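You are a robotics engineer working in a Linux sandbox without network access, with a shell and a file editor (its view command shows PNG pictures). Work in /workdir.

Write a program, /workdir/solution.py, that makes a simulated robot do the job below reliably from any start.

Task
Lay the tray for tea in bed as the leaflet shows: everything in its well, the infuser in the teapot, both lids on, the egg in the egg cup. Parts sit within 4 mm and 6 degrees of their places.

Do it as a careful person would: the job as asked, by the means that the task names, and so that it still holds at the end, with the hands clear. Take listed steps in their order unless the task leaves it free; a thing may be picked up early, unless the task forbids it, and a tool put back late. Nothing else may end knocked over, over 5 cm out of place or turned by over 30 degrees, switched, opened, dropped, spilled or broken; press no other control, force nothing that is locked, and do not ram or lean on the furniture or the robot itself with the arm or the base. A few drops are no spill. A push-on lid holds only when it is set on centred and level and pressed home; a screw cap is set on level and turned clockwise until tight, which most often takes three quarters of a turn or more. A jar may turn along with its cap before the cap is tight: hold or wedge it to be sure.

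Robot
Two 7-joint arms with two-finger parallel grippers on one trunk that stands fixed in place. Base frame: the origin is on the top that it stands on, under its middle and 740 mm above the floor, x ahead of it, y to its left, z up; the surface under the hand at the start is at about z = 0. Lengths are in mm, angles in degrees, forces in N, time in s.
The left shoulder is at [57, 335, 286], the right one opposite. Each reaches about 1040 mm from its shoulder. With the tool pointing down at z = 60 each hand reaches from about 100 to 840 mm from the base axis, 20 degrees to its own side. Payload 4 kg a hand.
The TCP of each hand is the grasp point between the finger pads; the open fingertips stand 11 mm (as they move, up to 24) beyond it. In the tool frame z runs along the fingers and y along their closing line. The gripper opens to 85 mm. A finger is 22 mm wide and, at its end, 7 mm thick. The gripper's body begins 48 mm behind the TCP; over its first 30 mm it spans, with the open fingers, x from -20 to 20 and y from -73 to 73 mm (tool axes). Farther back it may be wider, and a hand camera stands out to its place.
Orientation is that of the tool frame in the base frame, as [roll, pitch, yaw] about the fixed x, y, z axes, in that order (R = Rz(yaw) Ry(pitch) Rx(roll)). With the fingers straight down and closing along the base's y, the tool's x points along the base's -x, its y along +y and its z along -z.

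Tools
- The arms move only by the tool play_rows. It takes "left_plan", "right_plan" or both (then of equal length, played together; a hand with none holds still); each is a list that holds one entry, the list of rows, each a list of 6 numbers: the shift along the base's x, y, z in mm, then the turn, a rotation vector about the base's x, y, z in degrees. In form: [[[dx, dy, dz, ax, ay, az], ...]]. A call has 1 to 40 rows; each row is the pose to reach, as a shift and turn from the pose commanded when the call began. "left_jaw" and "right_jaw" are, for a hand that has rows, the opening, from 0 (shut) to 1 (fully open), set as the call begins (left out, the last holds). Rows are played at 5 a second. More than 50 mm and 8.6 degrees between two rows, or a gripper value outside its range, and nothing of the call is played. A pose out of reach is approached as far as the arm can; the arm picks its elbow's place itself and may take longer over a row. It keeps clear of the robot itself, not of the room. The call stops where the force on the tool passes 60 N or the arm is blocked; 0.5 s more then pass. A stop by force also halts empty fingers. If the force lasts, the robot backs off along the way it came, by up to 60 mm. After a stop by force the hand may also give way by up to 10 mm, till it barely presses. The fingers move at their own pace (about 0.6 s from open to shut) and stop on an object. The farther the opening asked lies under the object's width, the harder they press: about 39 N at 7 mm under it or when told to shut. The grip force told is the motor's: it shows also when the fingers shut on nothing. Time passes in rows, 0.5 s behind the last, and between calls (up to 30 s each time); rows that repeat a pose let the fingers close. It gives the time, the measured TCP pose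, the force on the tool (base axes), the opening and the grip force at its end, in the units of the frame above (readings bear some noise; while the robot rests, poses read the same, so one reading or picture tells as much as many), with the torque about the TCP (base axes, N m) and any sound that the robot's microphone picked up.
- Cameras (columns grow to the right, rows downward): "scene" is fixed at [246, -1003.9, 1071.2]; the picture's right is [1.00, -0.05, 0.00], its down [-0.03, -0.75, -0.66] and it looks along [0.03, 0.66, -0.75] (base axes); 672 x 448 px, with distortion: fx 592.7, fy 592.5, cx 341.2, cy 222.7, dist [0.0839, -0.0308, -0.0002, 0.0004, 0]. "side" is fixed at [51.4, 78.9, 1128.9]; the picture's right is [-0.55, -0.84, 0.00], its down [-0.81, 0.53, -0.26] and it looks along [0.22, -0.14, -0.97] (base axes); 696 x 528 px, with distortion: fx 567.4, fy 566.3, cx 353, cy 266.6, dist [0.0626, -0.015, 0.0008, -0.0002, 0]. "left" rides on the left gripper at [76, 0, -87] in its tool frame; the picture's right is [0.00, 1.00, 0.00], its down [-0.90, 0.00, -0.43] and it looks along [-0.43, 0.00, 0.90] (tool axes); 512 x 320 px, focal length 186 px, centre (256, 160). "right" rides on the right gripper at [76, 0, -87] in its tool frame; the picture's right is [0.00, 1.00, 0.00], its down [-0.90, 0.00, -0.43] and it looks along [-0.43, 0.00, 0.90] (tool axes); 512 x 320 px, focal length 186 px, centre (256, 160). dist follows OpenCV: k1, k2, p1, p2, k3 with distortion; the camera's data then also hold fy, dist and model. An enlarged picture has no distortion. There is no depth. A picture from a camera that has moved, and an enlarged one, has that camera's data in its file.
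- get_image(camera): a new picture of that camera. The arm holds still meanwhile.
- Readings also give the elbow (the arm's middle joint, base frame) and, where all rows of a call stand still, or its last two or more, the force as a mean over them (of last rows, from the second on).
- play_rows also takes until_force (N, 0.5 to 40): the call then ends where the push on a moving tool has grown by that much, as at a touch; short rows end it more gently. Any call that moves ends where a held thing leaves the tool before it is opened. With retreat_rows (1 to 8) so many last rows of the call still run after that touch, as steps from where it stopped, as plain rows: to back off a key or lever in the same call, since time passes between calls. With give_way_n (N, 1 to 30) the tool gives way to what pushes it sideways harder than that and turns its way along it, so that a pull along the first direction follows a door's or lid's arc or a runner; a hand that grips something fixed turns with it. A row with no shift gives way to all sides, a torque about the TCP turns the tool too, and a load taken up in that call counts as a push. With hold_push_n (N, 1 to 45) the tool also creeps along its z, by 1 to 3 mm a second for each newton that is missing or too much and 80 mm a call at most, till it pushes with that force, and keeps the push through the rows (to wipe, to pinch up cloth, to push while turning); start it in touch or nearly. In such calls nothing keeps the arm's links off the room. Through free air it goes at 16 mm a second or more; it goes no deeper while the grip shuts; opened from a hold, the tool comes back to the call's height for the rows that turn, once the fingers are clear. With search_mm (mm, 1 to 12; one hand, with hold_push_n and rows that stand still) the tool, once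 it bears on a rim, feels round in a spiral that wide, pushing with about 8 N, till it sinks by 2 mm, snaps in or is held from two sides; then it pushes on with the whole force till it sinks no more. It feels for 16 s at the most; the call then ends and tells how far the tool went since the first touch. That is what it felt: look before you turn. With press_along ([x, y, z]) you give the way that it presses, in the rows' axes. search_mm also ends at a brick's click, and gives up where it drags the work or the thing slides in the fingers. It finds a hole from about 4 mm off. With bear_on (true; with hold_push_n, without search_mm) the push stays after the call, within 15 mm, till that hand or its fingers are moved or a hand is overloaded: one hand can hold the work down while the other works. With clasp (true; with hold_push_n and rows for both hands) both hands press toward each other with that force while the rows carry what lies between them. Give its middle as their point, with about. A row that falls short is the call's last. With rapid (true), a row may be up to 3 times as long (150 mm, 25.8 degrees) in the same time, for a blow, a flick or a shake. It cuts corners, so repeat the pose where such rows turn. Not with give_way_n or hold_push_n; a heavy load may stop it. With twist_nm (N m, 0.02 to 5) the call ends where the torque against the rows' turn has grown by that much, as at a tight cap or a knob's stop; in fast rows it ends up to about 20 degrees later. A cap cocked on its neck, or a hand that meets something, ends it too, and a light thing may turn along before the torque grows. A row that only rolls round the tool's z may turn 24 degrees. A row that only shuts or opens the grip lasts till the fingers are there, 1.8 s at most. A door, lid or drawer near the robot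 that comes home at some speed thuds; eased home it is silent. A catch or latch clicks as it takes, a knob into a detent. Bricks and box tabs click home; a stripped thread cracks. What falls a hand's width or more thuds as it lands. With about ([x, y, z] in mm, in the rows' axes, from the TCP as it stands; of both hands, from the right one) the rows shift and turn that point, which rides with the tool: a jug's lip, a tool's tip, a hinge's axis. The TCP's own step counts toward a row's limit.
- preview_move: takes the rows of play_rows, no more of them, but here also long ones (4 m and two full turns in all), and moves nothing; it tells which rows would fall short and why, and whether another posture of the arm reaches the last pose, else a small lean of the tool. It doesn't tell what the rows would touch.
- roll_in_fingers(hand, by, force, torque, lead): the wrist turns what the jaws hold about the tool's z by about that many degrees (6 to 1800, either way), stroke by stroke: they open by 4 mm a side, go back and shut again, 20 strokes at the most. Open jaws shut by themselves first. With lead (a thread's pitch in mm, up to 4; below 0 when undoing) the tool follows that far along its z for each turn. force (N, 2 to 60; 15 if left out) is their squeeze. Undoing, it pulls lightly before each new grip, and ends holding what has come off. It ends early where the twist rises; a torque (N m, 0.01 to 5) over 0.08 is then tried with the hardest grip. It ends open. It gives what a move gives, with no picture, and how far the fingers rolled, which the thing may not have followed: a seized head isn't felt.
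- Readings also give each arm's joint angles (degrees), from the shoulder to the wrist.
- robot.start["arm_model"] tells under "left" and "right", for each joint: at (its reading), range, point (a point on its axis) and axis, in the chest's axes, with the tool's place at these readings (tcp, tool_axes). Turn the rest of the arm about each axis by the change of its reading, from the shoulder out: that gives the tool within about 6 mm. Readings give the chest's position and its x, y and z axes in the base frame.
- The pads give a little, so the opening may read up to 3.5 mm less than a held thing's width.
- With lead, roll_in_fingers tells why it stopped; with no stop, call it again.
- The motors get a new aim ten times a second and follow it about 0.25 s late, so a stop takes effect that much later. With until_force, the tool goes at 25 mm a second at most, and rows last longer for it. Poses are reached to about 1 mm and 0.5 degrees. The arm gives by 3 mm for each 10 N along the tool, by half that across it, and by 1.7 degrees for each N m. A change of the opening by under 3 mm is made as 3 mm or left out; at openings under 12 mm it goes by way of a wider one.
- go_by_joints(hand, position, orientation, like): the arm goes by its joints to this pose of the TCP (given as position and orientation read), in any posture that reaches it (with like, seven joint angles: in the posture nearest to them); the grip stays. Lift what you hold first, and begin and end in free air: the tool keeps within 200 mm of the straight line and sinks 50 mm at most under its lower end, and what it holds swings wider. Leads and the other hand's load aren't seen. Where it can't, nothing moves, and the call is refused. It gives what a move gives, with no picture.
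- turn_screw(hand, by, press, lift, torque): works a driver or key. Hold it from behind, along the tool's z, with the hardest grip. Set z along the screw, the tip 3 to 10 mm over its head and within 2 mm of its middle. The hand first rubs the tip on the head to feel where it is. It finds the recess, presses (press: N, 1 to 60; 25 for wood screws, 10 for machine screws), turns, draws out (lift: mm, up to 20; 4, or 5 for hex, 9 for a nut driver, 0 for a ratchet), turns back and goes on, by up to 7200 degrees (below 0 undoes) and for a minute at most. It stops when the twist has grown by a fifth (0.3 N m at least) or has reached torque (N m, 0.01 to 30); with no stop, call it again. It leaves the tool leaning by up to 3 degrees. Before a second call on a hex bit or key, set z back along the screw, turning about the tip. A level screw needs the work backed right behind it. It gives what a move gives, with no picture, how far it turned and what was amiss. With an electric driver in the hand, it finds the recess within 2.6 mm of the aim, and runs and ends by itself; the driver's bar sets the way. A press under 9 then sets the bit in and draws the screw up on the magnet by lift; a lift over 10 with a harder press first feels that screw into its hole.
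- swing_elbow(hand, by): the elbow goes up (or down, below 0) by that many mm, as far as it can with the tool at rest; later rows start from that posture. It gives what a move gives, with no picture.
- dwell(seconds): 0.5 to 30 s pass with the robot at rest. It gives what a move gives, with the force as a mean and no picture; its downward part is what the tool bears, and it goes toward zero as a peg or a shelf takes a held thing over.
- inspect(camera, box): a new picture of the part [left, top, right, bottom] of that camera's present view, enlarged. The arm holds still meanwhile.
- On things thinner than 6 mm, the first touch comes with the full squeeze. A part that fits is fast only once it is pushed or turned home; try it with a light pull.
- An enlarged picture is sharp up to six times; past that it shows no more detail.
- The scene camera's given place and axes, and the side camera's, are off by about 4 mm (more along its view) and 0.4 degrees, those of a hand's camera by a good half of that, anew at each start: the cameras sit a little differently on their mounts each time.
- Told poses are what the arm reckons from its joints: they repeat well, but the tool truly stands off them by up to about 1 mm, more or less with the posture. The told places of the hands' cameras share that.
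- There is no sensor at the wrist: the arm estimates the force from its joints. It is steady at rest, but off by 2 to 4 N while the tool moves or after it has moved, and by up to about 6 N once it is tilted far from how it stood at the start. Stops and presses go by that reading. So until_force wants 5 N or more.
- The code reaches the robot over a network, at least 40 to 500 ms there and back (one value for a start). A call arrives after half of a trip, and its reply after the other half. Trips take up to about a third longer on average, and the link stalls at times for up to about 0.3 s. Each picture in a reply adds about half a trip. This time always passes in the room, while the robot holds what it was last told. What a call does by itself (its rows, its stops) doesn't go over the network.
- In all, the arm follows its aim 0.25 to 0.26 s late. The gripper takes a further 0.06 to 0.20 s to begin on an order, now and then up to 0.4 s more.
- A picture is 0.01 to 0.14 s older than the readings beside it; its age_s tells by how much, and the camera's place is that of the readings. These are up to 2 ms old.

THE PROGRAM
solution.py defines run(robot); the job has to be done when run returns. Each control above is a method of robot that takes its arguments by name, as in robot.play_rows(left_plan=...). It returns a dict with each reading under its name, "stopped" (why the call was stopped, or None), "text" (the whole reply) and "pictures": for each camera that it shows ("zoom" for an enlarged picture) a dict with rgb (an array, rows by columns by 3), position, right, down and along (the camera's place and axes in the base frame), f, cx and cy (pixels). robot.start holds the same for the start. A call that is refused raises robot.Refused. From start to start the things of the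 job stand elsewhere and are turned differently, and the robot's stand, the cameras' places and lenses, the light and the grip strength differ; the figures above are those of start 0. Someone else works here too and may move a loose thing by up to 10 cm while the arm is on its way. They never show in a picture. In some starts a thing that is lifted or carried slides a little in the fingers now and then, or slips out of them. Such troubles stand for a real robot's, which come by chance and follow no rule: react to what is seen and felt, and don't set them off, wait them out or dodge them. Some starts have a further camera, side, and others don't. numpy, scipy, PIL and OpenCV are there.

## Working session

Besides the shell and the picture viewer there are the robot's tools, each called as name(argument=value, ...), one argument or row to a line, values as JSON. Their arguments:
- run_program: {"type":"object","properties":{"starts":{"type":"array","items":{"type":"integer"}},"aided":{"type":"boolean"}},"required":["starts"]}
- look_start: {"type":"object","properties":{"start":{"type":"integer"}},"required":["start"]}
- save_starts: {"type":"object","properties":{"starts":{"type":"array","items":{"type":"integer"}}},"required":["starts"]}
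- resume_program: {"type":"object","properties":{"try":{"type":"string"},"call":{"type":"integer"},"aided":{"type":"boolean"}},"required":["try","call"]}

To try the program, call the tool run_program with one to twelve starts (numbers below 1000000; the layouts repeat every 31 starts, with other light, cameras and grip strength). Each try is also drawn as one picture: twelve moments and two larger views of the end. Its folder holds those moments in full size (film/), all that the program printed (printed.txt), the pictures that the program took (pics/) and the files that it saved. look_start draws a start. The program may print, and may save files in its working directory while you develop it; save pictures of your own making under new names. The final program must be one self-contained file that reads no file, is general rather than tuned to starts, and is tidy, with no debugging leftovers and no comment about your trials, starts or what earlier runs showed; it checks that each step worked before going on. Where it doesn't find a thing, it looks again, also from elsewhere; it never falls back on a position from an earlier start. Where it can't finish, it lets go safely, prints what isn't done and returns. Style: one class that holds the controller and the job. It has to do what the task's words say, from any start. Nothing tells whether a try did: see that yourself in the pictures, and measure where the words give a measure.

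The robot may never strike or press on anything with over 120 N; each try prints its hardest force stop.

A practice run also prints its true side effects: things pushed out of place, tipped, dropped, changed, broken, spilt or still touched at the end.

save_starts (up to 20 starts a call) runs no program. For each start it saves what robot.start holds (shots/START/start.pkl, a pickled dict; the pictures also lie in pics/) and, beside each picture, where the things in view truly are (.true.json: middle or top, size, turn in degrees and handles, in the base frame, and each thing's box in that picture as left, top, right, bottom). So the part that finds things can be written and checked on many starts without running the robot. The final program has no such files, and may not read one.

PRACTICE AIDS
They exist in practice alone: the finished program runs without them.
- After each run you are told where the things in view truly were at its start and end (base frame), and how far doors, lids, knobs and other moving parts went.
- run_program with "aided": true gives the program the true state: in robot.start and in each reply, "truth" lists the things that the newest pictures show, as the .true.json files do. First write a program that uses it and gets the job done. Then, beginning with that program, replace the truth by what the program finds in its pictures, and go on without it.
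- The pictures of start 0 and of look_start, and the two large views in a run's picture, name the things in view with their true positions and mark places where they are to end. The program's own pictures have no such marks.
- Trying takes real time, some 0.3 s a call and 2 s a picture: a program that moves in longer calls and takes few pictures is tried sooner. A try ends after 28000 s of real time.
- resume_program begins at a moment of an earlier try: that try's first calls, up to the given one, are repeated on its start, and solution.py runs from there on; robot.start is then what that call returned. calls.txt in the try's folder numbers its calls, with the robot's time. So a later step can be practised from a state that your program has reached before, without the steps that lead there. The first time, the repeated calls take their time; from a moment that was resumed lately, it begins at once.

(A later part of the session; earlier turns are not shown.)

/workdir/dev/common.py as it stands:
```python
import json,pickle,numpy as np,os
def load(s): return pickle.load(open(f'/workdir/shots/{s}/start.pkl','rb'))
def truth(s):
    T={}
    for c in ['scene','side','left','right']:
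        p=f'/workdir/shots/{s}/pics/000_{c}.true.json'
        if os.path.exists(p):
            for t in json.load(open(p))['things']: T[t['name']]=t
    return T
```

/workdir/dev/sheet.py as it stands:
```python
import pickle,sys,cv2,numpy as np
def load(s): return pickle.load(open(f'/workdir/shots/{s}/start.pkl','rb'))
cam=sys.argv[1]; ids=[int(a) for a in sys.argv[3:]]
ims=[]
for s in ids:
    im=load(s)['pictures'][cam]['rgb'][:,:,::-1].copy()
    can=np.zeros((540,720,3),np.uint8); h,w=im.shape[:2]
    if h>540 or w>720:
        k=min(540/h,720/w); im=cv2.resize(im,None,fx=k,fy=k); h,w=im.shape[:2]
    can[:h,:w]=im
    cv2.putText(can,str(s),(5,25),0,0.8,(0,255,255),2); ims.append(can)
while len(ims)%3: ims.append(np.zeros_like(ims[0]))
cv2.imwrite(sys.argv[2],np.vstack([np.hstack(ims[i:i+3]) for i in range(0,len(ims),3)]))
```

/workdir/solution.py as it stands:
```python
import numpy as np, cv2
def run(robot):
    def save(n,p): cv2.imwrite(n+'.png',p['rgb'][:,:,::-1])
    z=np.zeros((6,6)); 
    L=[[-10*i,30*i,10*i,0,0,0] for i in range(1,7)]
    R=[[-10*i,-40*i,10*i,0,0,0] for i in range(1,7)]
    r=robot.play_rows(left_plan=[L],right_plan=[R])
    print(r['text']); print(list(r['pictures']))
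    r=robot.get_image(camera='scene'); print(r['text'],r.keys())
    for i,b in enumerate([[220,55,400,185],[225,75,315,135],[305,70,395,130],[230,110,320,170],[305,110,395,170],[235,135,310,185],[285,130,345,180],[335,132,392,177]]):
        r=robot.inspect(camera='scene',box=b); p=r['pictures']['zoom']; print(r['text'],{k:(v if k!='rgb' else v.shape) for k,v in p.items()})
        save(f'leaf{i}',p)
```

View /workdir/out/a.png

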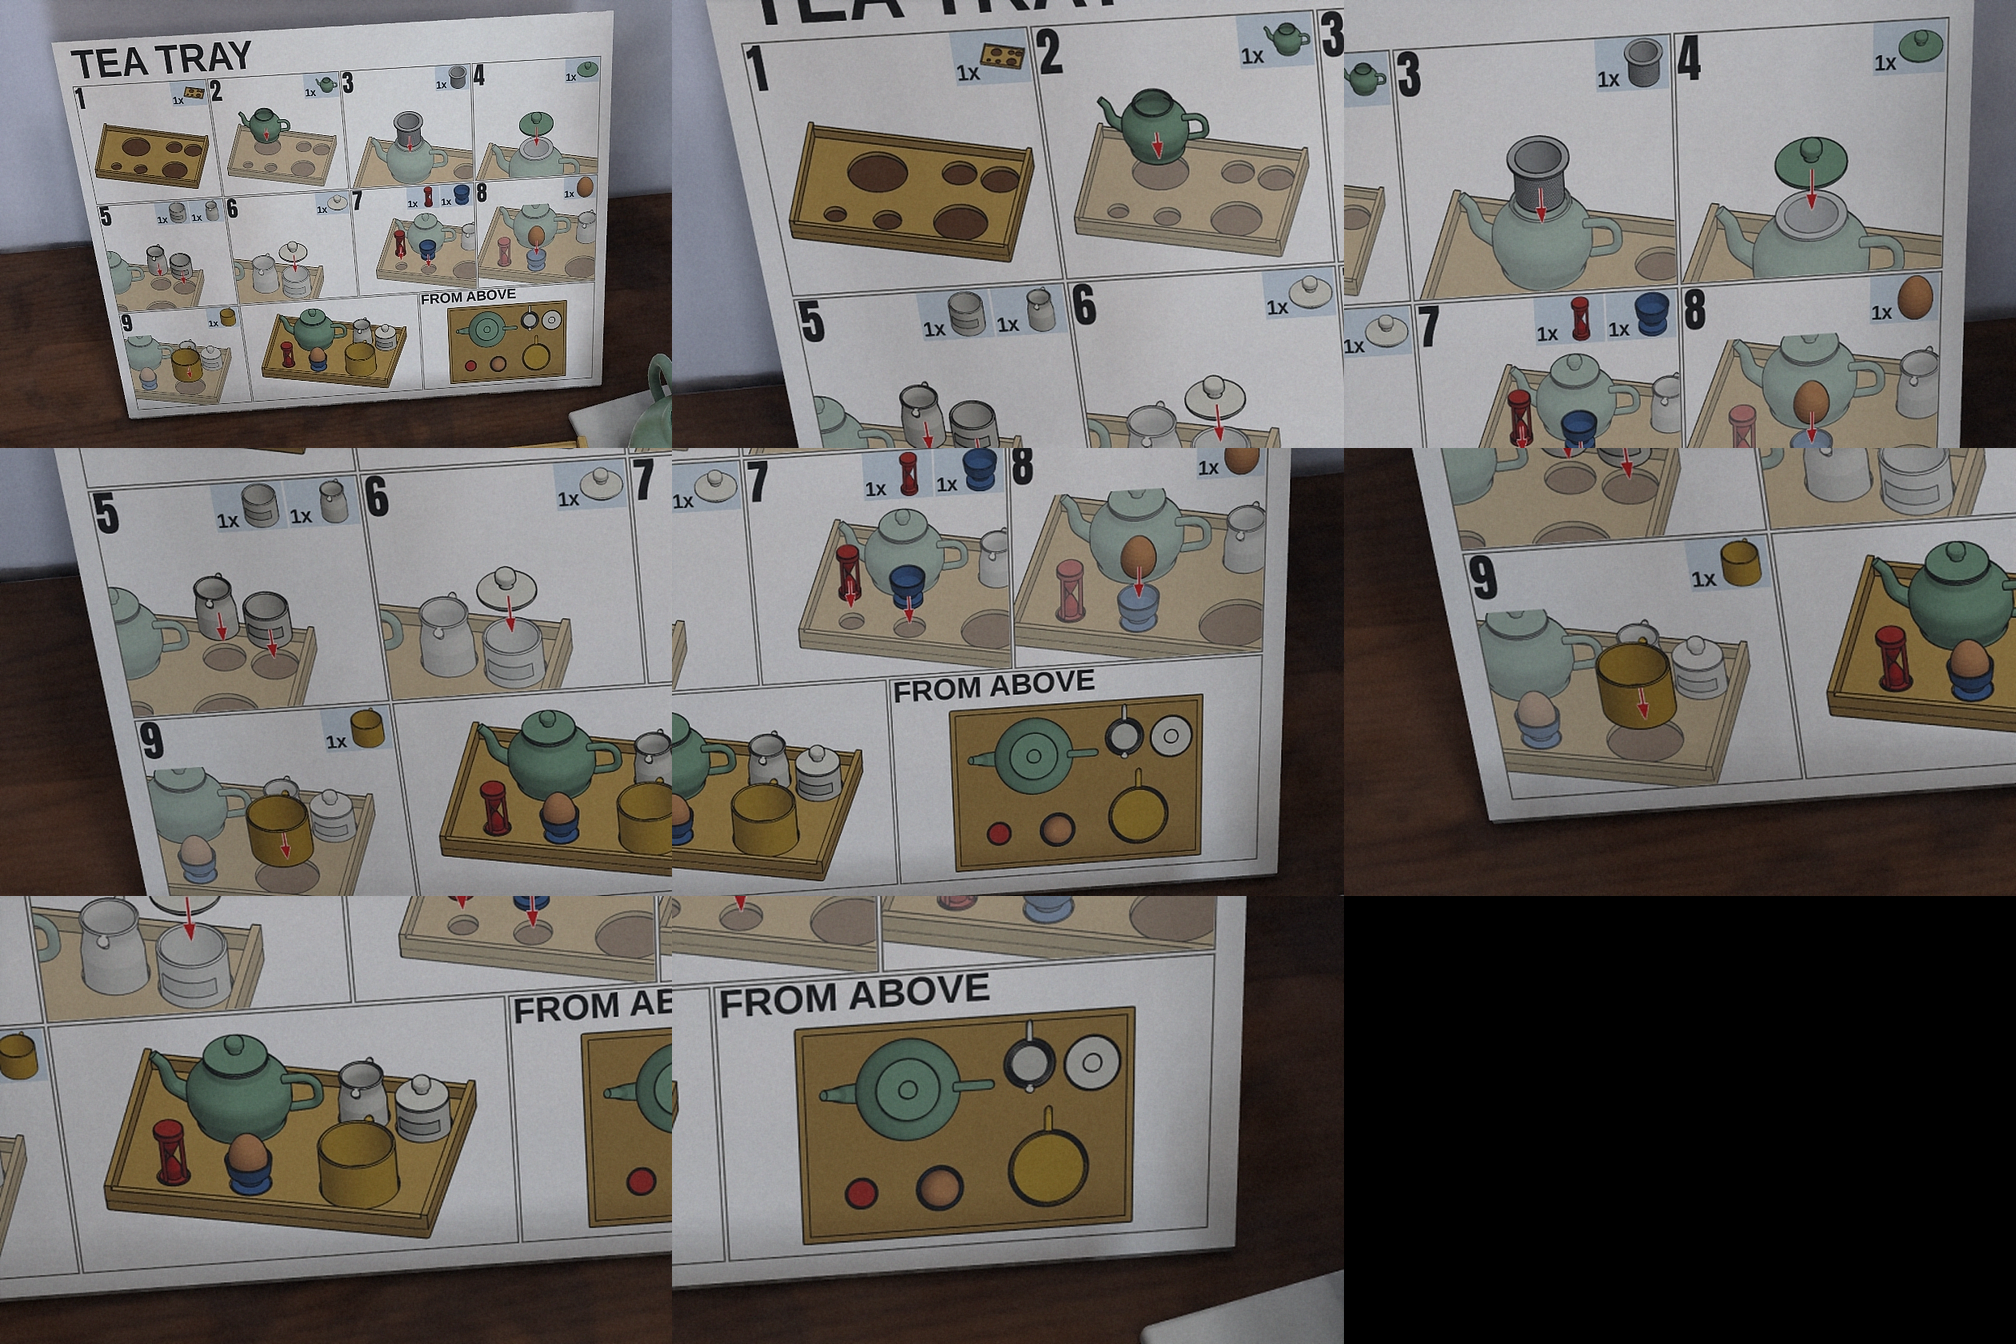

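View /workdir/runs/003_start2/film.png

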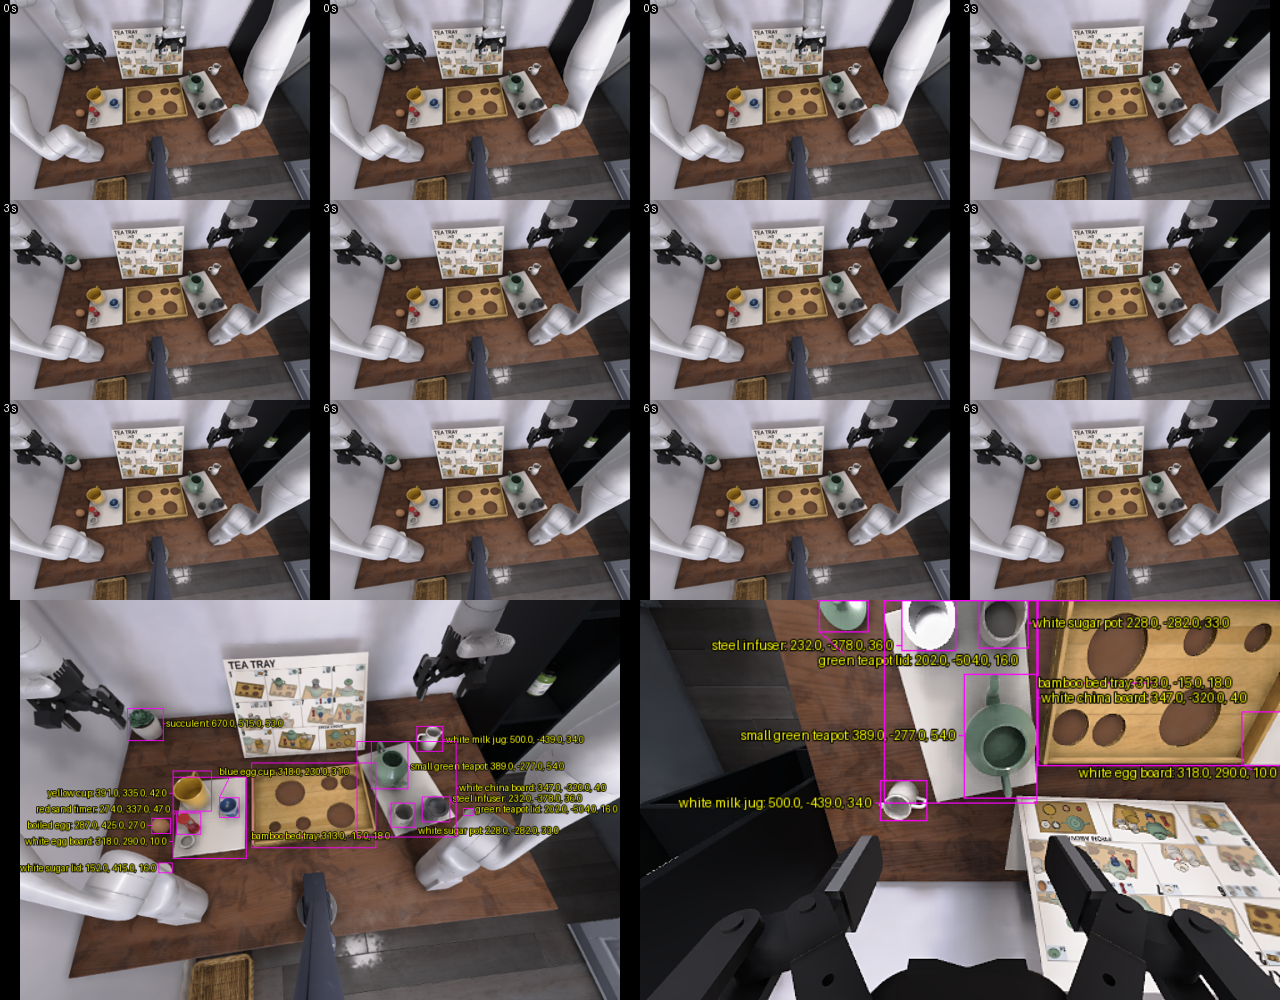

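```bash
cd /workdir; python3 dev/sheet.py scene out/b.png 7 8 12 13 17 21 28 25 39;  python3 - <<'E'
import sys; sys.path.insert(0,'dev')
from common import *
for s in range(40):
    st=load(s); print(s,st['left_position'],st['left_elbow'],st['right_position'],st['right_elbow'],st['pictures']['scene']['position'],st['pictures']['scene']['f'],st['pictures']['left']['f'],st['pictures']['left']['rgb'].shape[:2], list(st['pictures'])[3:])
E
```

```text
0 [534.2, 294.2, 240.6] [291.8, 488.0, 599.0] [439.1, -136.2, 305.4] [203.1, -331.9, 682.1] [  246.  -1003.9  1071.2] 592.7 185.5 (320, 512) ['side']
1 [407.2, 213.3, 336.9] [205.0, 454.1, 661.2] [484.7, -246.4, 279.9] [251.9, -450.8, 640.9] [ -347.3 -1179.   1347.8] 592.7 185.5 (320, 512) ['side']
2 [469.5, 273.9, 248.9] [241.0, 474.9, 636.9] [445.0, -115.1, 282.8] [218.9, -317.0, 674.8] [-95.4  -8.4 806.2] 317.7 185.5 (320, 512) ['side']
3 [510.1, 364.5, 259.0] [226.9, 268.0, 666.9] [436.7, -143.6, 324.2] [199.0, -343.9, 682.9] [-298.3 -685.4  652.7] 558.9 185.5 (320, 512) ['side']
4 [424.1, 176.6, 348.9] [161.0, 343.6, 694.1] [483.2, -249.6, 244.7] [254.1, -445.9, 641.1] [-96.7  -6.5 799.7] 314.6 185.5 (320, 512) ['side']
5 [433.6, 152.3, 292.3] [197.0, 342.1, 684.0] [450.6, -303.1, 297.0] [227.8, -525.0, 618.9] [-155.7 -784.2 1224.3] 566.3 185.5 (320, 512) ['side']
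6 [456.9, 295.6, 272.1] [221.9, 497.9, 637.0] [434.2, -150.9, 317.3] [193.8, -345.1, 684.0] [ 349.4 -831.1  789.6] 385.1 185.5 (320, 512) ['side']
7 [455.9, 59.3, 249.6] [244.0, 269.0, 659.1] [414.0, -470.6, 335.2] [151.2, -306.1, 696.1] [ 240.6 -861.7  879.1] 389.2 185.5 (320, 512) ['side']
8 [540.6, -54.2, 283.1] [304.0, 152.2, 579.1] [432.3, -546.9, 338.1] [193.0, -348.0, 685.0] [-495.9 -750.2 1258.7] 549.6 185.5 (320, 512) ['side']
9 [404.2, 219.3, 314.9] [169.2, 421.0, 681.7] [437.9, -140.5, 318.7] [200.1, -339.0, 682.0] [-92.9  -5.5 808.3] 284.0 185.5 (320, 512) ['side']
10 [456.5, 295.6, 337.5] [177.9, 440.1, 675.0] [450.4, -91.3, 257.6] [237.1, -300.0, 666.1] [ 334.9 -676.9  959.4] 526.5 185.5 (320, 512) ['side']
11 [504.7, 201.1, 251.1] [274.1, 397.9, 641.9] [429.2, -164.1, 293.6] [194.1, -357.1, 683.9] [-476.7 -867.3 1441.1] 592.7 185.5 (320, 512) ['side']
12 [447.9, 103.0, 272.0] [226.0, 306.0, 671.9] [372.7, -269.5, 320.9] [178.0, -516.9, 644.0] [-131.4 -792.9  761.5] 439.8 185.5 (320, 512) ['side']
13 [452.3, 83.4, 268.5] [234.9, 292.0, 666.9] [445.3, -311.2, 281.8] [228.9, -539.0, 609.1] [ -34.5 -684.5  964.7] 367.1 185.5 (320, 512) ['side']
14 [423.7, 178.9, 327.1] [157.0, 334.1, 694.8] [440.6, -130.7, 312.3] [207.9, -333.0, 680.3] [-207.7 -878.3 1099.1] 592.7 185.5 (320, 512) ['side']
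15 [408.5, 209.3, 276.2] [206.2, 436.2, 665.9] [442.9, -123.8, 306.0] [212.0, -326.9, 677.9] [  316.4 -1001.   1027.7] 592.7 185.5 (320, 512) ['side']
16 [412.4, 203.6, 287.3] [147.0, 339.1, 698.0] [362.1, -101.9, 348.2] [130.2, -310.1, 700.0] [ 188.6 -830.6  781.1] 410.6 185.5 (320, 512) ['side']
17 [506.0, 422.8, 301.1] [236.0, 271.1, 663.0] [457.5, -44.3, 270.2] [229.8, -245.0, 661.0] [-271.6 -541.8 1269.5] 573.5 185.5 (320, 512) ['side']
18 [470.7, 272.1, 259.0] [236.1, 469.1, 641.9] [432.2, -157.5, 268.3] [202.0, -346.0, 682.0] [ -353.5 -1007.4  1524.4] 592.7 185.5 (320, 512) ['side']
19 [430.8, 160.5, 264.4] [194.9, 336.1, 685.2] [427.8, -167.8, 324.6] [182.9, -358.0, 687.0] [ -556.3 -1118.5  1190.9] 592.7 185.5 (320, 512) ['side']
20 [491.5, 231.9, 243.1] [240.1, 384.9, 662.9] [429.4, -166.1, 295.8] [193.1, -359.0, 683.9] [ 202.2 -851.4  781.5] 406.0 185.5 (320, 512) ['side']
21 [451.9, 303.1, 257.6] [219.9, 507.1, 632.8] [451.8, -89.7, 255.0] [240.0, -299.9, 665.1] [-167.9  434.2  942.7] 469.9 185.5 (320, 512) ['side']
22 [465.0, 358.2, 343.5] [183.0, 220.9, 673.0] [446.3, -109.6, 315.7] [217.1, -318.0, 676.0] [ 175.4 -789.7  670.7] 431.8 185.5 (320, 512) ['side']
23 [465.9, 279.5, 240.6] [247.9, 495.0, 624.0] [446.6, -110.3, 241.4] [233.0, -309.0, 668.9] [ 299.8 -727.7  792.3] 405.6 185.5 (320, 512) ['side']
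24 [364.7, 92.7, 339.4] [136.1, 302.0, 698.8] [451.9, -301.2, 256.5] [248.0, -538.1, 598.7] [-419.2 -831.3  985.9] 592.7 185.5 (320, 512) ['side']
25 [446.2, 310.6, 253.9] [209.1, 503.1, 640.2] [457.5, -49.4, 264.2] [232.9, -251.9, 661.0] [ 309.7 -760.6  812.5] 385.3 185.5 (320, 512) ['side']
26 [447.4, 105.4, 302.5] [219.1, 313.0, 675.0] [471.0, -271.6, 261.1] [214.1, -427.0, 665.1] [ -97.2 -917.  1167.5] 561.3 185.5 (320, 512) ['side']
27 [406.8, 215.0, 348.6] [225.1, 472.1, 646.9] [446.7, -109.4, 249.7] [230.9, -310.1, 669.9] [ -550.4 -1036.8  1306.7] 592.7 185.5 (320, 512) ['side']
28 [467.3, 277.9, 340.8] [197.0, 437.9, 669.0] [432.2, -157.5, 291.7] [195.9, -349.0, 684.1] [ 279.9 -812.7  705.3] 431.7 185.5 (320, 512) ['side']
29 [412.9, 201.9, 296.9] [150.0, 349.0, 696.1] [524.7, -237.9, 273.8] [269.9, -413.9, 641.0] [-498.  -891.2 1460.7] 592.7 185.5 (320, 512) ['side']
30 [411.7, 203.4, 277.5] [154.1, 347.1, 696.0] [500.5, -212.7, 251.2] [263.9, -402.2, 647.0] [ -464.6 -1117.9  1336.9] 592.7 185.5 (320, 512) ['side']
31 [482.1, 250.9, 321.0] [218.9, 419.1, 664.8] [427.9, -167.6, 315.1] [183.9, -356.0, 687.0] [ 152.1 -805.7  742.9] 442.6 185.5 (320, 512) ['side']
32 [416.2, 195.4, 295.5] [155.1, 344.9, 696.2] [490.1, -235.9, 263.7] [252.8, -430.0, 646.1] [ -10.6 -678.8  889.7] 422.3 185.5 (320, 512) ['side']
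33 [490.6, 233.8, 255.6] [225.0, 364.9, 671.0] [438.4, -137.9, 293.3] [206.0, -333.8, 680.9] [ 433.5 -865.7  700.8] 418.6 185.5 (320, 512) ['side']
34 [534.4, 376.0, 301.9] [251.8, 243.0, 650.0] [446.8, -110.0, 270.0] [223.9, -311.0, 672.9] [-518.7 -993.5 1392.9] 592.7 185.5 (320, 512) ['side']
35 [421.4, 185.8, 337.7] [150.0, 337.9, 696.8] [498.6, -216.2, 274.0] [259.0, -409.1, 648.0] [ -638.7 -1154.9  1101.3] 592.7 185.5 (320, 512) ['side']
36 [435.4, 147.6, 318.1] [191.1, 338.1, 685.9] [469.5, -273.6, 273.9] [258.1, -503.9, 614.0] [ -34.2 -863.4 1215.4] 572.4 185.5 (320, 512) ['side']
37 [411.4, 205.9, 291.0] [154.1, 361.0, 695.1] [449.5, -96.8, 318.8] [210.2, -294.1, 676.9] [ 285.6 -892.1  705.2] 396.1 185.5 (320, 512) ['side']
38 [542.1, -23.5, 303.5] [307.1, 182.9, 594.1] [415.8, -349.6, 306.6] [189.0, -568.0, 608.0] [ -391.1 -1398.2  1212. ] 592.7 185.5 (320, 512) ['side']
39 [375.6, -29.0, 325.7] [157.0, 193.9, 672.1] [471.6, -549.9, 333.1] [237.9, -340.3, 667.1] [ -370.6 -1187.9   989.9] 592.7 185.5 (320, 512) ['side']
```

View /workdir/out/b.png

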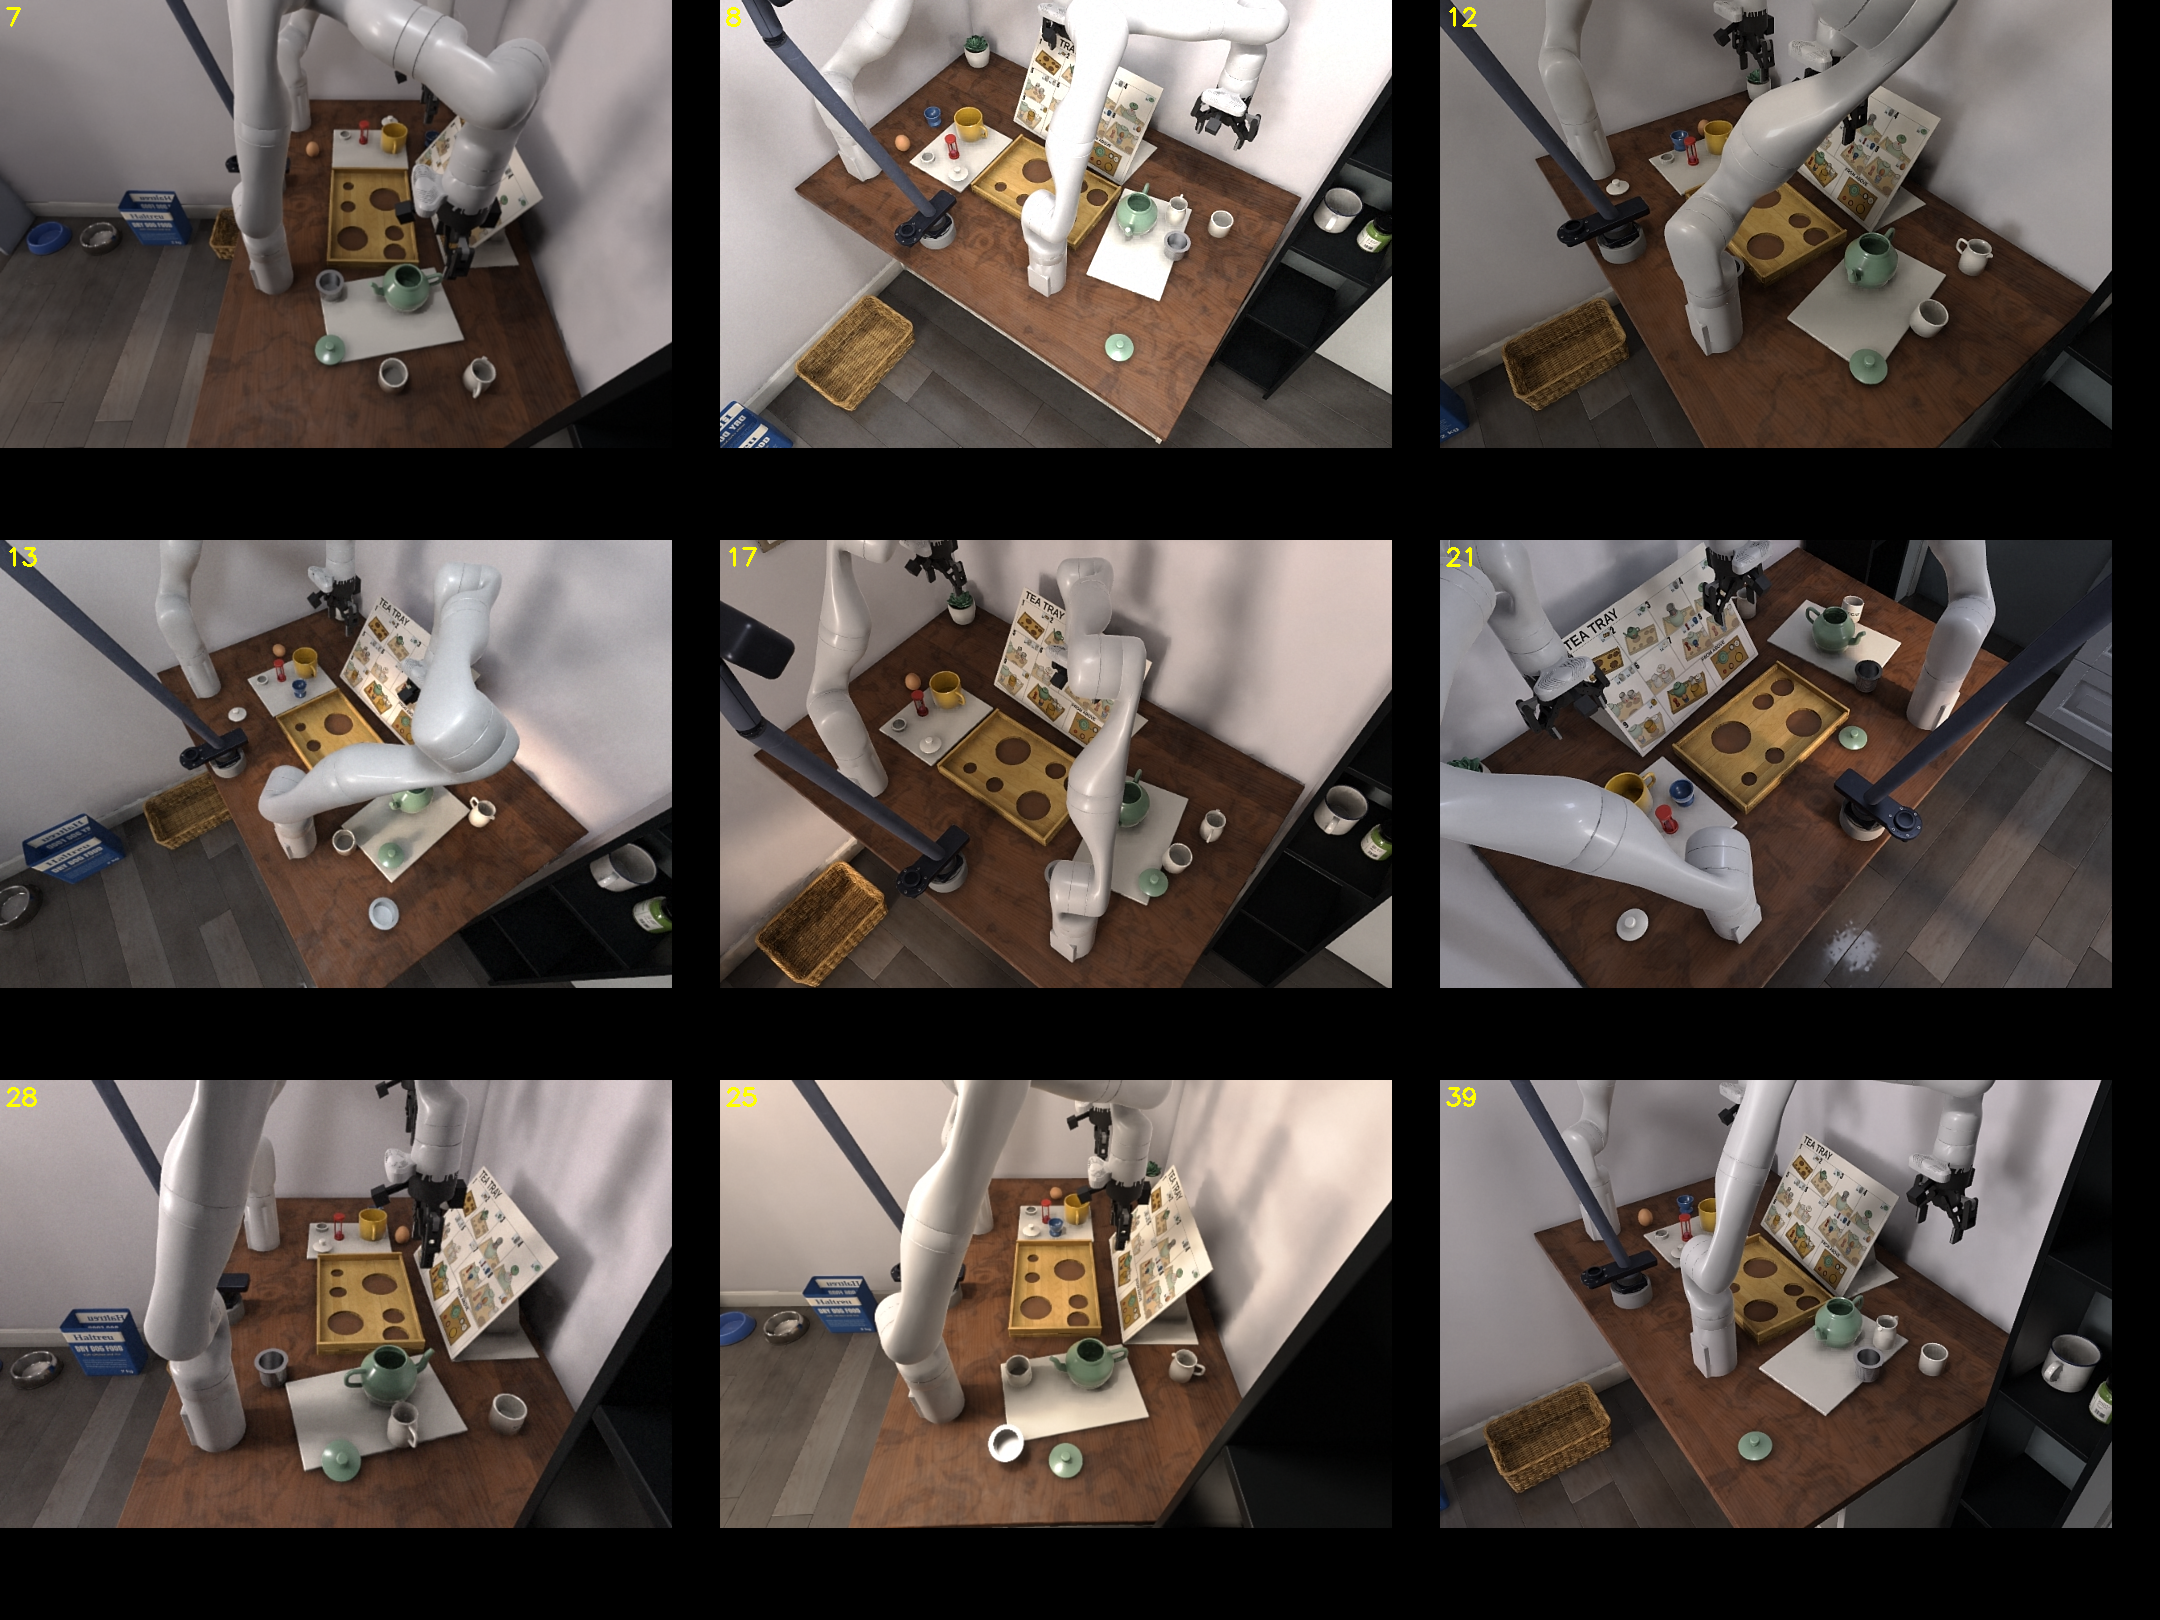

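```bash
cd /workdir; cat >> dev/common.py <<'E'
import cv2
def proj(p,X):
    X=np.asarray(X,float)-np.asarray(p['position']); z=X@np.asarray(p['along']); u=X@np.asarray(p['right'])/z; v=X@np.asarray(p['down'])/z
    if 'dist' in p:
        k1,k2,p1,p2,k3=p['dist']; r=u*u+v*v; k=1+k1*r+k2*r*r+k3*r**3
        u,v=u*k+2*p1*u*v+p2*(r+2*u*u), v*k+p1*(r+2*v*v)+2*p2*u*v
        bad=(r>3)|(z<=0)
    else: bad=z<=0
    out=np.stack([p['f']*u+p['cx'],p.get('fy',p['f'])*v+p['cy']],-1)
    out[bad]=-1e4
    return out
def ortho(p,x0,x1,y0,y1,z=0,res=1.5,grid=100):
    xs=np.arange(x1,x0,-res); ys=np.arange(y1,y0,-res)
    X=np.stack([*np.meshgrid(xs,ys,indexing='ij'),np.full((len(xs),len(ys)),z)],-1)
    uv=(proj(p,X)-0.5).astype(np.float32)
    im=cv2.remap(np.ascontiguousarray(p['rgb'][:,:,::-1]),uv[...,0],uv[...,1],cv2.INTER_LINEAR)
    if grid:
        for x in range(int(np.ceil(x0/grid))*grid,int(x1),grid):
            r=int((x1-x)/res); im[r:r+1,::3]=(0,255,255); cv2.putText(im,str(x),(0,r),0,.4,(0,255,255))
        for y in range(int(np.ceil(y0/grid))*grid,int(y1),grid):
            c=int((y1-y)/res); im[::3,c:c+1]=(0,255,255); cv2.putText(im,str(y),(c,10),0,.4,(0,255,255))
    return im
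def pic(path):
    p=json.load(open(path+'.json')); p={k:(np.array(v,float) if isinstance(v,list) else v) for k,v in p.items()}
    p['rgb']=cv2.imread(path+'.png')[:,:,::-1].copy(); return p
E
python3 - <<'E'
import sys; sys.path.insert(0,'dev')
from common import *
ims=[ortho(load(s)['pictures'][c],-250,900,-900,800,res=2) for s,c in [(2,'scene'),(1,'scene'),(8,'scene'),(17,'scene')]]
cv2.imwrite('out/a.png',np.vstack([np.hstack(ims[:2]),np.hstack(ims[2:])]))
E
```

```text
(no output)
```

View /workdir/out/a.png

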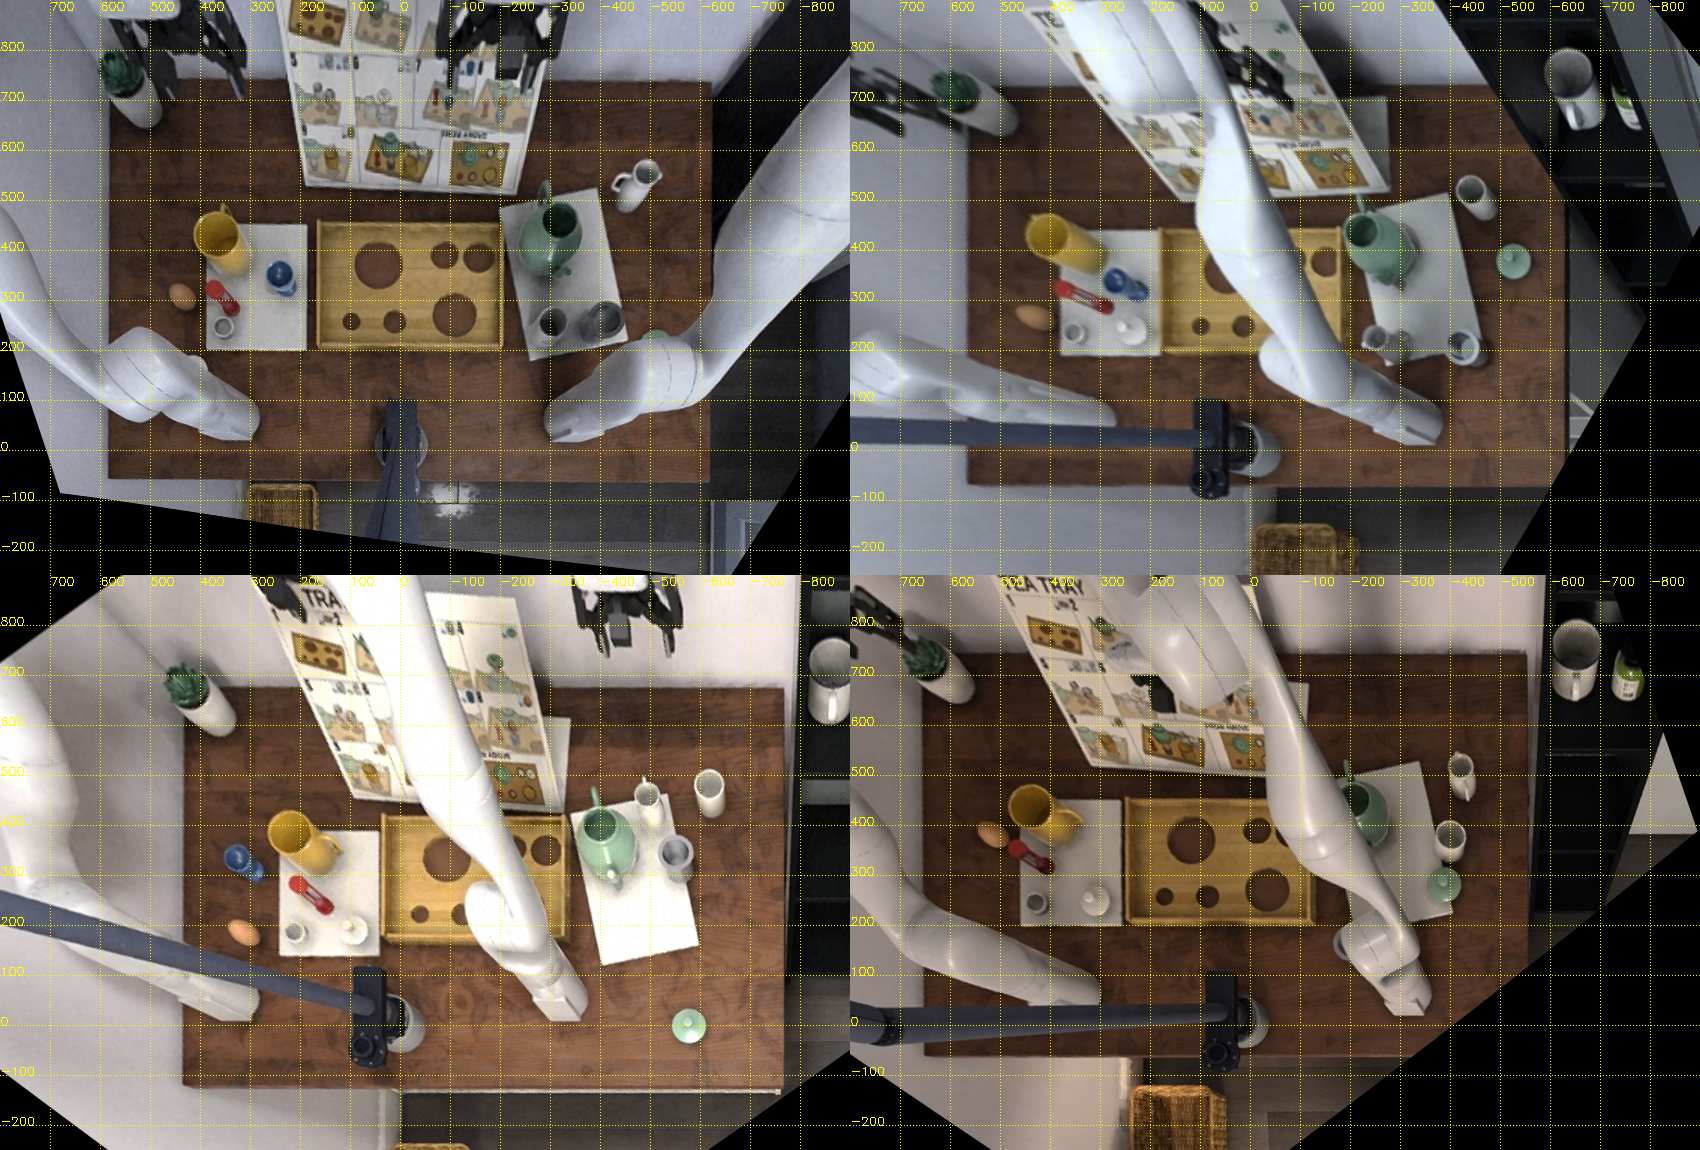

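```bash
cd /workdir; python3 - <<'E'
import sys; sys.path.insert(0,'dev')
from common import *
from scipy.spatial.transform import Rotation as Ro
np.set_printoptions(precision=3,suppress=True,linewidth=150)
for s in (0,3,8):
  for h in ('left','right'):
    m=load(s)['arm_model'][h]
    P=np.array(m['point']);A=np.array(m['axis']);tcp=np.array(m['tcp']);R=np.array(m['tool_axes'])
    A/=np.linalg.norm(A,axis=1)[:,None]
    for i in range(7):
        r=Ro.from_rotvec(A[i]*np.radians(-m['at'][i])).as_matrix()
        P[i+1:]=(P[i+1:]-P[i])@r.T+P[i];A[i+1:]=A[i+1:]@r.T;tcp=r@(tcp-P[i])+P[i];R=R@r.T
    if s==0 or h=='left': print(s,h,'\n',np.hstack([P+[0,0,285.8],A]),tcp+[0,0,285.8],'\n',R)
E
```

```text
0 left 
 [[  60.     330.     157.5      0.       0.      -1.   ]
 [  59.969  335.353  285.8      0.       1.       0.   ]
 [  59.98   341.754  496.209    0.       0.       1.   ]
 [  60.012  335.404  706.606    0.       1.      -0.   ]
 [  59.956  329.021  915.041    0.      -0.       1.   ]
 [  60.039  328.851 1020.934    0.       1.      -0.   ]
 [  59.982  328.634 1188.334    0.      -0.       1.   ]] [  59.944  328.559 1330.434] 
 [[-1.  0.  0.]
 [-0. -1. -0.]
 [ 0. -0.  1.]]
0 right 
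 [[  60.    -330.     157.5      0.       0.       1.   ]
 [  60.041 -335.404  285.8      0.       1.       0.   ]
 [  59.987 -341.754  496.187   -0.       0.      -1.   ]
 [  59.978 -335.374  706.59     0.       1.      -0.   ]
 [  60.033 -328.987  915.029   -0.      -0.      -1.   ]
 [  60.03  -328.776 1021.004    0.       1.      -0.   ]
 [  60.063 -328.666 1188.405    0.      -0.      -1.   ]] [  59.994 -328.687 1330.505] 
 [[-1. -0. -0.]
 [ 0. -1.  0.]
 [-0.  0.  1.]]
3 left 
 [[  60.     330.     157.5      0.       0.      -1.   ]
 [  60.032  335.423  285.8     -0.       1.       0.   ]
 [  59.981  341.778  496.208   -0.       0.       1.   ]
 [  59.977  335.426  706.63     0.       1.       0.   ]
 [  59.959  329.018  915.021   -0.      -0.       1.   ]
 [  60.024  328.816 1020.949    0.       1.      -0.   ]
 [  59.974  328.647 1188.349   -0.       0.       1.   ]] [  59.982  328.609 1330.449] 
 [[-1.  0. -0.]
 [-0. -1.  0.]
 [-0.  0.  1.]]
8 left 
 [[  60.     330.     157.5      0.       0.      -1.   ]
 [  59.948  335.36   285.8     -0.       1.       0.   ]
 [  59.913  341.745  496.233   -0.      -0.       1.   ]
 [  59.988  335.379  706.629   -0.       1.       0.   ]
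 [  59.927  328.982  915.075   -0.      -0.       1.   ]
 [  59.962  328.796 1020.95     0.       1.       0.   ]
 [  59.978  328.632 1188.35     0.       0.       1.   ]] [  59.965  328.646 1330.45 ] 
 [[-1.  0.  0.]
 [-0. -1.  0.]
 [ 0.  0.  1.]]
```

```bash
cd /workdir; cat > dev/x_base.py <<'E'
import numpy as np, cv2, json, time, pickle
from scipy.spatial.transform import Rotation as Ro
np.set_printoptions(precision=1,suppress=True,linewidth=150)
def rot(axis,deg):
    a=np.asarray(axis,float); return Ro.from_rotvec(a/np.linalg.norm(a)*np.radians(deg)).as_matrix()
def toolR(cam_az,lean=0):
    "camera side azimuth; lean>0: fingers point toward the camera side"
    x=np.array([np.cos(np.radians(cam_az)),np.sin(np.radians(cam_az)),0]); z=np.array([0,0,-1.]); y=np.cross(z,x)
    return rot(y,lean)@np.stack([x,y,z],1)
class Arm:
    def __init__(s,m,chest):
        P=np.array(m['point']);A=np.array(m['axis']);tcp=np.array(m['tcp']);R=np.array(m['tool_axes'])
        for i in range(7):
            r=rot(A[i],-m['at'][i])
            P[i+1:]=(P[i+1:]-P[i])@r.T+P[i];A[i+1:]=A[i+1:]@r.T;tcp=r@(tcp-P[i])+P[i];R=R@r.T
        s.P=P+chest;s.A=np.round(A);s.tcp=tcp+chest;s.R=np.round(R.T)
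    def fk(s,q):
        R=np.eye(3);t=np.zeros(3);P=[];A=[]
        for i in range(7):
            p=R@s.P[i]+t;a=R@s.A[i];P.append(p);A.append(a)
            r=rot(a,q[i]);R=r@R;t=r@(t-p)+p
        return np.array(P),np.array(A),R@s.tcp+t,R@s.R
    def ik(s,p,R,psi=0):
        S=np.array([s.P[0][0],s.P[0][1],s.P[1][2]]);W=p-R[:,2]*309.5;d=np.linalg.norm(W-S);n=(W-S)/d
        a,b=420.8,314.3
        if d>=a+b or d<245: return None
        c=(a*a+d*d-b*b)/(2*d);h=np.sqrt(a*a-c*c);u=np.array([0,0,1.])-n*n[2];u/=np.linalg.norm(u)
        E=S+c*n+h*(rot(n,psi)@u)
        e=(E-S)/a;f=(W-E)/b
        q1=np.degrees(np.arctan2(e[1],e[0]));q2=np.degrees(np.arccos(e[2]))
        R2=rot([0,0,1],q1)@rot([0,1,0],q2);g=R2.T@f
        q3=np.degrees(np.arctan2(g[1],g[0]));q4=np.degrees(np.arccos(g[2]))
        R4=R2@rot([0,0,1],q3)@rot([0,1,0],q4);M=R4.T@R@s.R.T
        q5=np.degrees(np.arctan2(M[1,2],M[0,2]));q6=np.degrees(np.arccos(M[2,2]));q7=np.degrees(np.arctan2(M[2,1],-M[2,0]))
        return np.array([q1,q2,q3,q4,q5,q6,q7])*s.A.sum(1)
    def psi(s,q):
        P,A,p,R=s.fk(q);S=np.array([s.P[0][0],s.P[0][1],s.P[1][2]]);n=P[5]-S;n/=np.linalg.norm(n)
        u=np.array([0,0,1.])-n*n[2];u/=np.linalg.norm(u);v=np.cross(n,u);e=P[3]-S
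        return np.degrees(np.arctan2(e@v,e@u))
class X:
    def __init__(s,robot):
        s.r=robot;s.last=dict(robot.start);s.arm={h:Arm(robot.start['arm_model'][h],np.array([0,0,285.8])) for h in('left','right')}
        s.T={t['name']:t for t in robot.start.get('truth',[])};s.n=0
    def upd(s,r):
        s.last.update(r)
        for t in r.get('truth',[]): s.T[t['name']]=t
        return r
    def pose(s,h): return np.array(s.last[h+'_position']),Ro.from_euler('xyz',s.last[h+'_orientation'],degrees=True).as_matrix()
    def q(s,h): return np.array(s.last[h+'_joint angles'])
    def show(s,h,tag=''):
        p,R=s.pose(h);P,A,p2,R2=s.arm[h].fk(s.q(h))
        print(tag,h,'t',s.last['time'],p,s.last[h+'_orientation'],'q',s.q(h),'psi %.1f'%s.arm[h].psi(s.q(h)),'fkerr',p2-p,'F',s.last[h+'_contact_force'],'w',s.last[h+'_gripper_width'],s.last[h+'_grasp_force'],s.last['stopped'] or '')
    def joints(s,h,p,R,psi=0):
        p=np.array(p,float);q=s.arm[h].ik(p,R,psi);t=time.time()
        try: r=s.upd(s.r.go_by_joints(hand=h,position=p.tolist(),orientation=Ro.from_matrix(R).as_euler('xyz',degrees=True).tolist(),like=q.tolist()))
        except s.r.Refused as e: print('REFUSED',p,q,e);return None
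        print('  asked',p,q,'real %.1f'%(time.time()-t));s.show(h,'J');return r
    def line(s,h,p,R=None,step=40,jaw=None,**kw):
        p0,R0=s.pose(h);R=R0 if R is None else R;d=np.array(p,float)-p0;w=Ro.from_matrix(R@R0.T).as_rotvec(degrees=True)
        n=int(max(1,np.ceil(np.linalg.norm(d)/step),np.ceil(np.linalg.norm(w)/8)));t=time.time()
        if jaw is not None: kw[h+'_jaw']=jaw
        r=s.upd(s.r.play_rows(**{h+'_plan':[[(np.r_[d,w]*(i+1)/n).tolist() for i in range(n)]]},**kw));s.show(h,'L real %.1f'%(time.time()-t));return r
    def jaw(s,h,w):
        r=s.upd(s.r.play_rows(**{h+'_plan':[[[0.]*6]],h+'_jaw':w/85}));s.show(h,'G');return r
    def zoom(s,h,X,rad,cam=None):
        if cam is None:
            p,R=s.pose(h);c=p+R@[76,0,-87];ax=R@np.array([[0,1,0],[-.902,0,-.432],[-.432,0,.902]]).T;v=(np.array(X)-c)@ax;f=185.5;cx,cy=256,160;cam=h
        else:
            k=s.r.start['pictures'][cam];v=np.stack([k['right'],k['down'],k['along']])@(np.array(X)-k['position']);f,cx,cy=k['f'],k['cx'],k['cy']
        u=np.array([cx+f*v[0]/v[2],cy+f*v[1]/v[2]]);r=f*rad/v[2]
        box=[u[0]-r*1.6,u[1]-r,u[0]+r*1.6,u[1]+r];box=np.clip(box,0,[2*cx,2*cy]*2);t=time.time()
        r=s.upd(s.r.inspect(camera=cam,box=[int(b) for b in box]));print('zoom',box,r['text'][:20],'real %.1f'%(time.time()-t));return r
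E
cat > dev/x1.py <<'E'
def run(robot):
    x=X(robot)
    for h in('left','right'): x.show(h,'start'); print(x.arm[h].ik(*x.pose(h),x.arm[h].psi(x.q(h))))
    r=x.joints('right',[400,-330,330],toolR(90)); print(r['text'])
    x.joints('left',[400,300,330],toolR(-90))
    for c in('scene','side'): x.zoom('right',[400,-330,450],170,c)
    x.joints('right',[400,-330,330],toolR(0))
    for c in('scene','side'): x.zoom('right',[400,-330,450],170,c)
    # elbow drift in rows
    for p in([400,-330,200],[400,-330,330],[400,-100,330],[400,-100,330],[330,100,330],[400,-330,330],[350,-450,200]):
        x.line('right',p)
    x.line('right',[400,-330,330],toolR(90)); x.line('right',[400,-330,330],toolR(-45))
    x.joints('right',[400,-330,330],toolR(0),25)
    x.line('right',[400,-330,200]);x.line('right',[400,-330,330])
    x.joints('right',[400,-330,330],toolR(0),-25)
    x.line('right',[400,-330,200]);x.line('right',[400,-330,330])
    r=robot.preview_move(right_plan=[[[-100,0,0,0,0,0],[-250,0,0,0,0,0]]]);print(r)
    x.joints('right',[400,-330,330],toolR(0))
    for p in([400,300,200],[400,300,330],[400,100,330],[400,300,330]):
        x.line('left',p)
    for h in('left','right'): x.upd(robot.get_image(camera=h))
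E
cat dev/x_base.py dev/x1.py > solution.py
```

```text
(no output)
```

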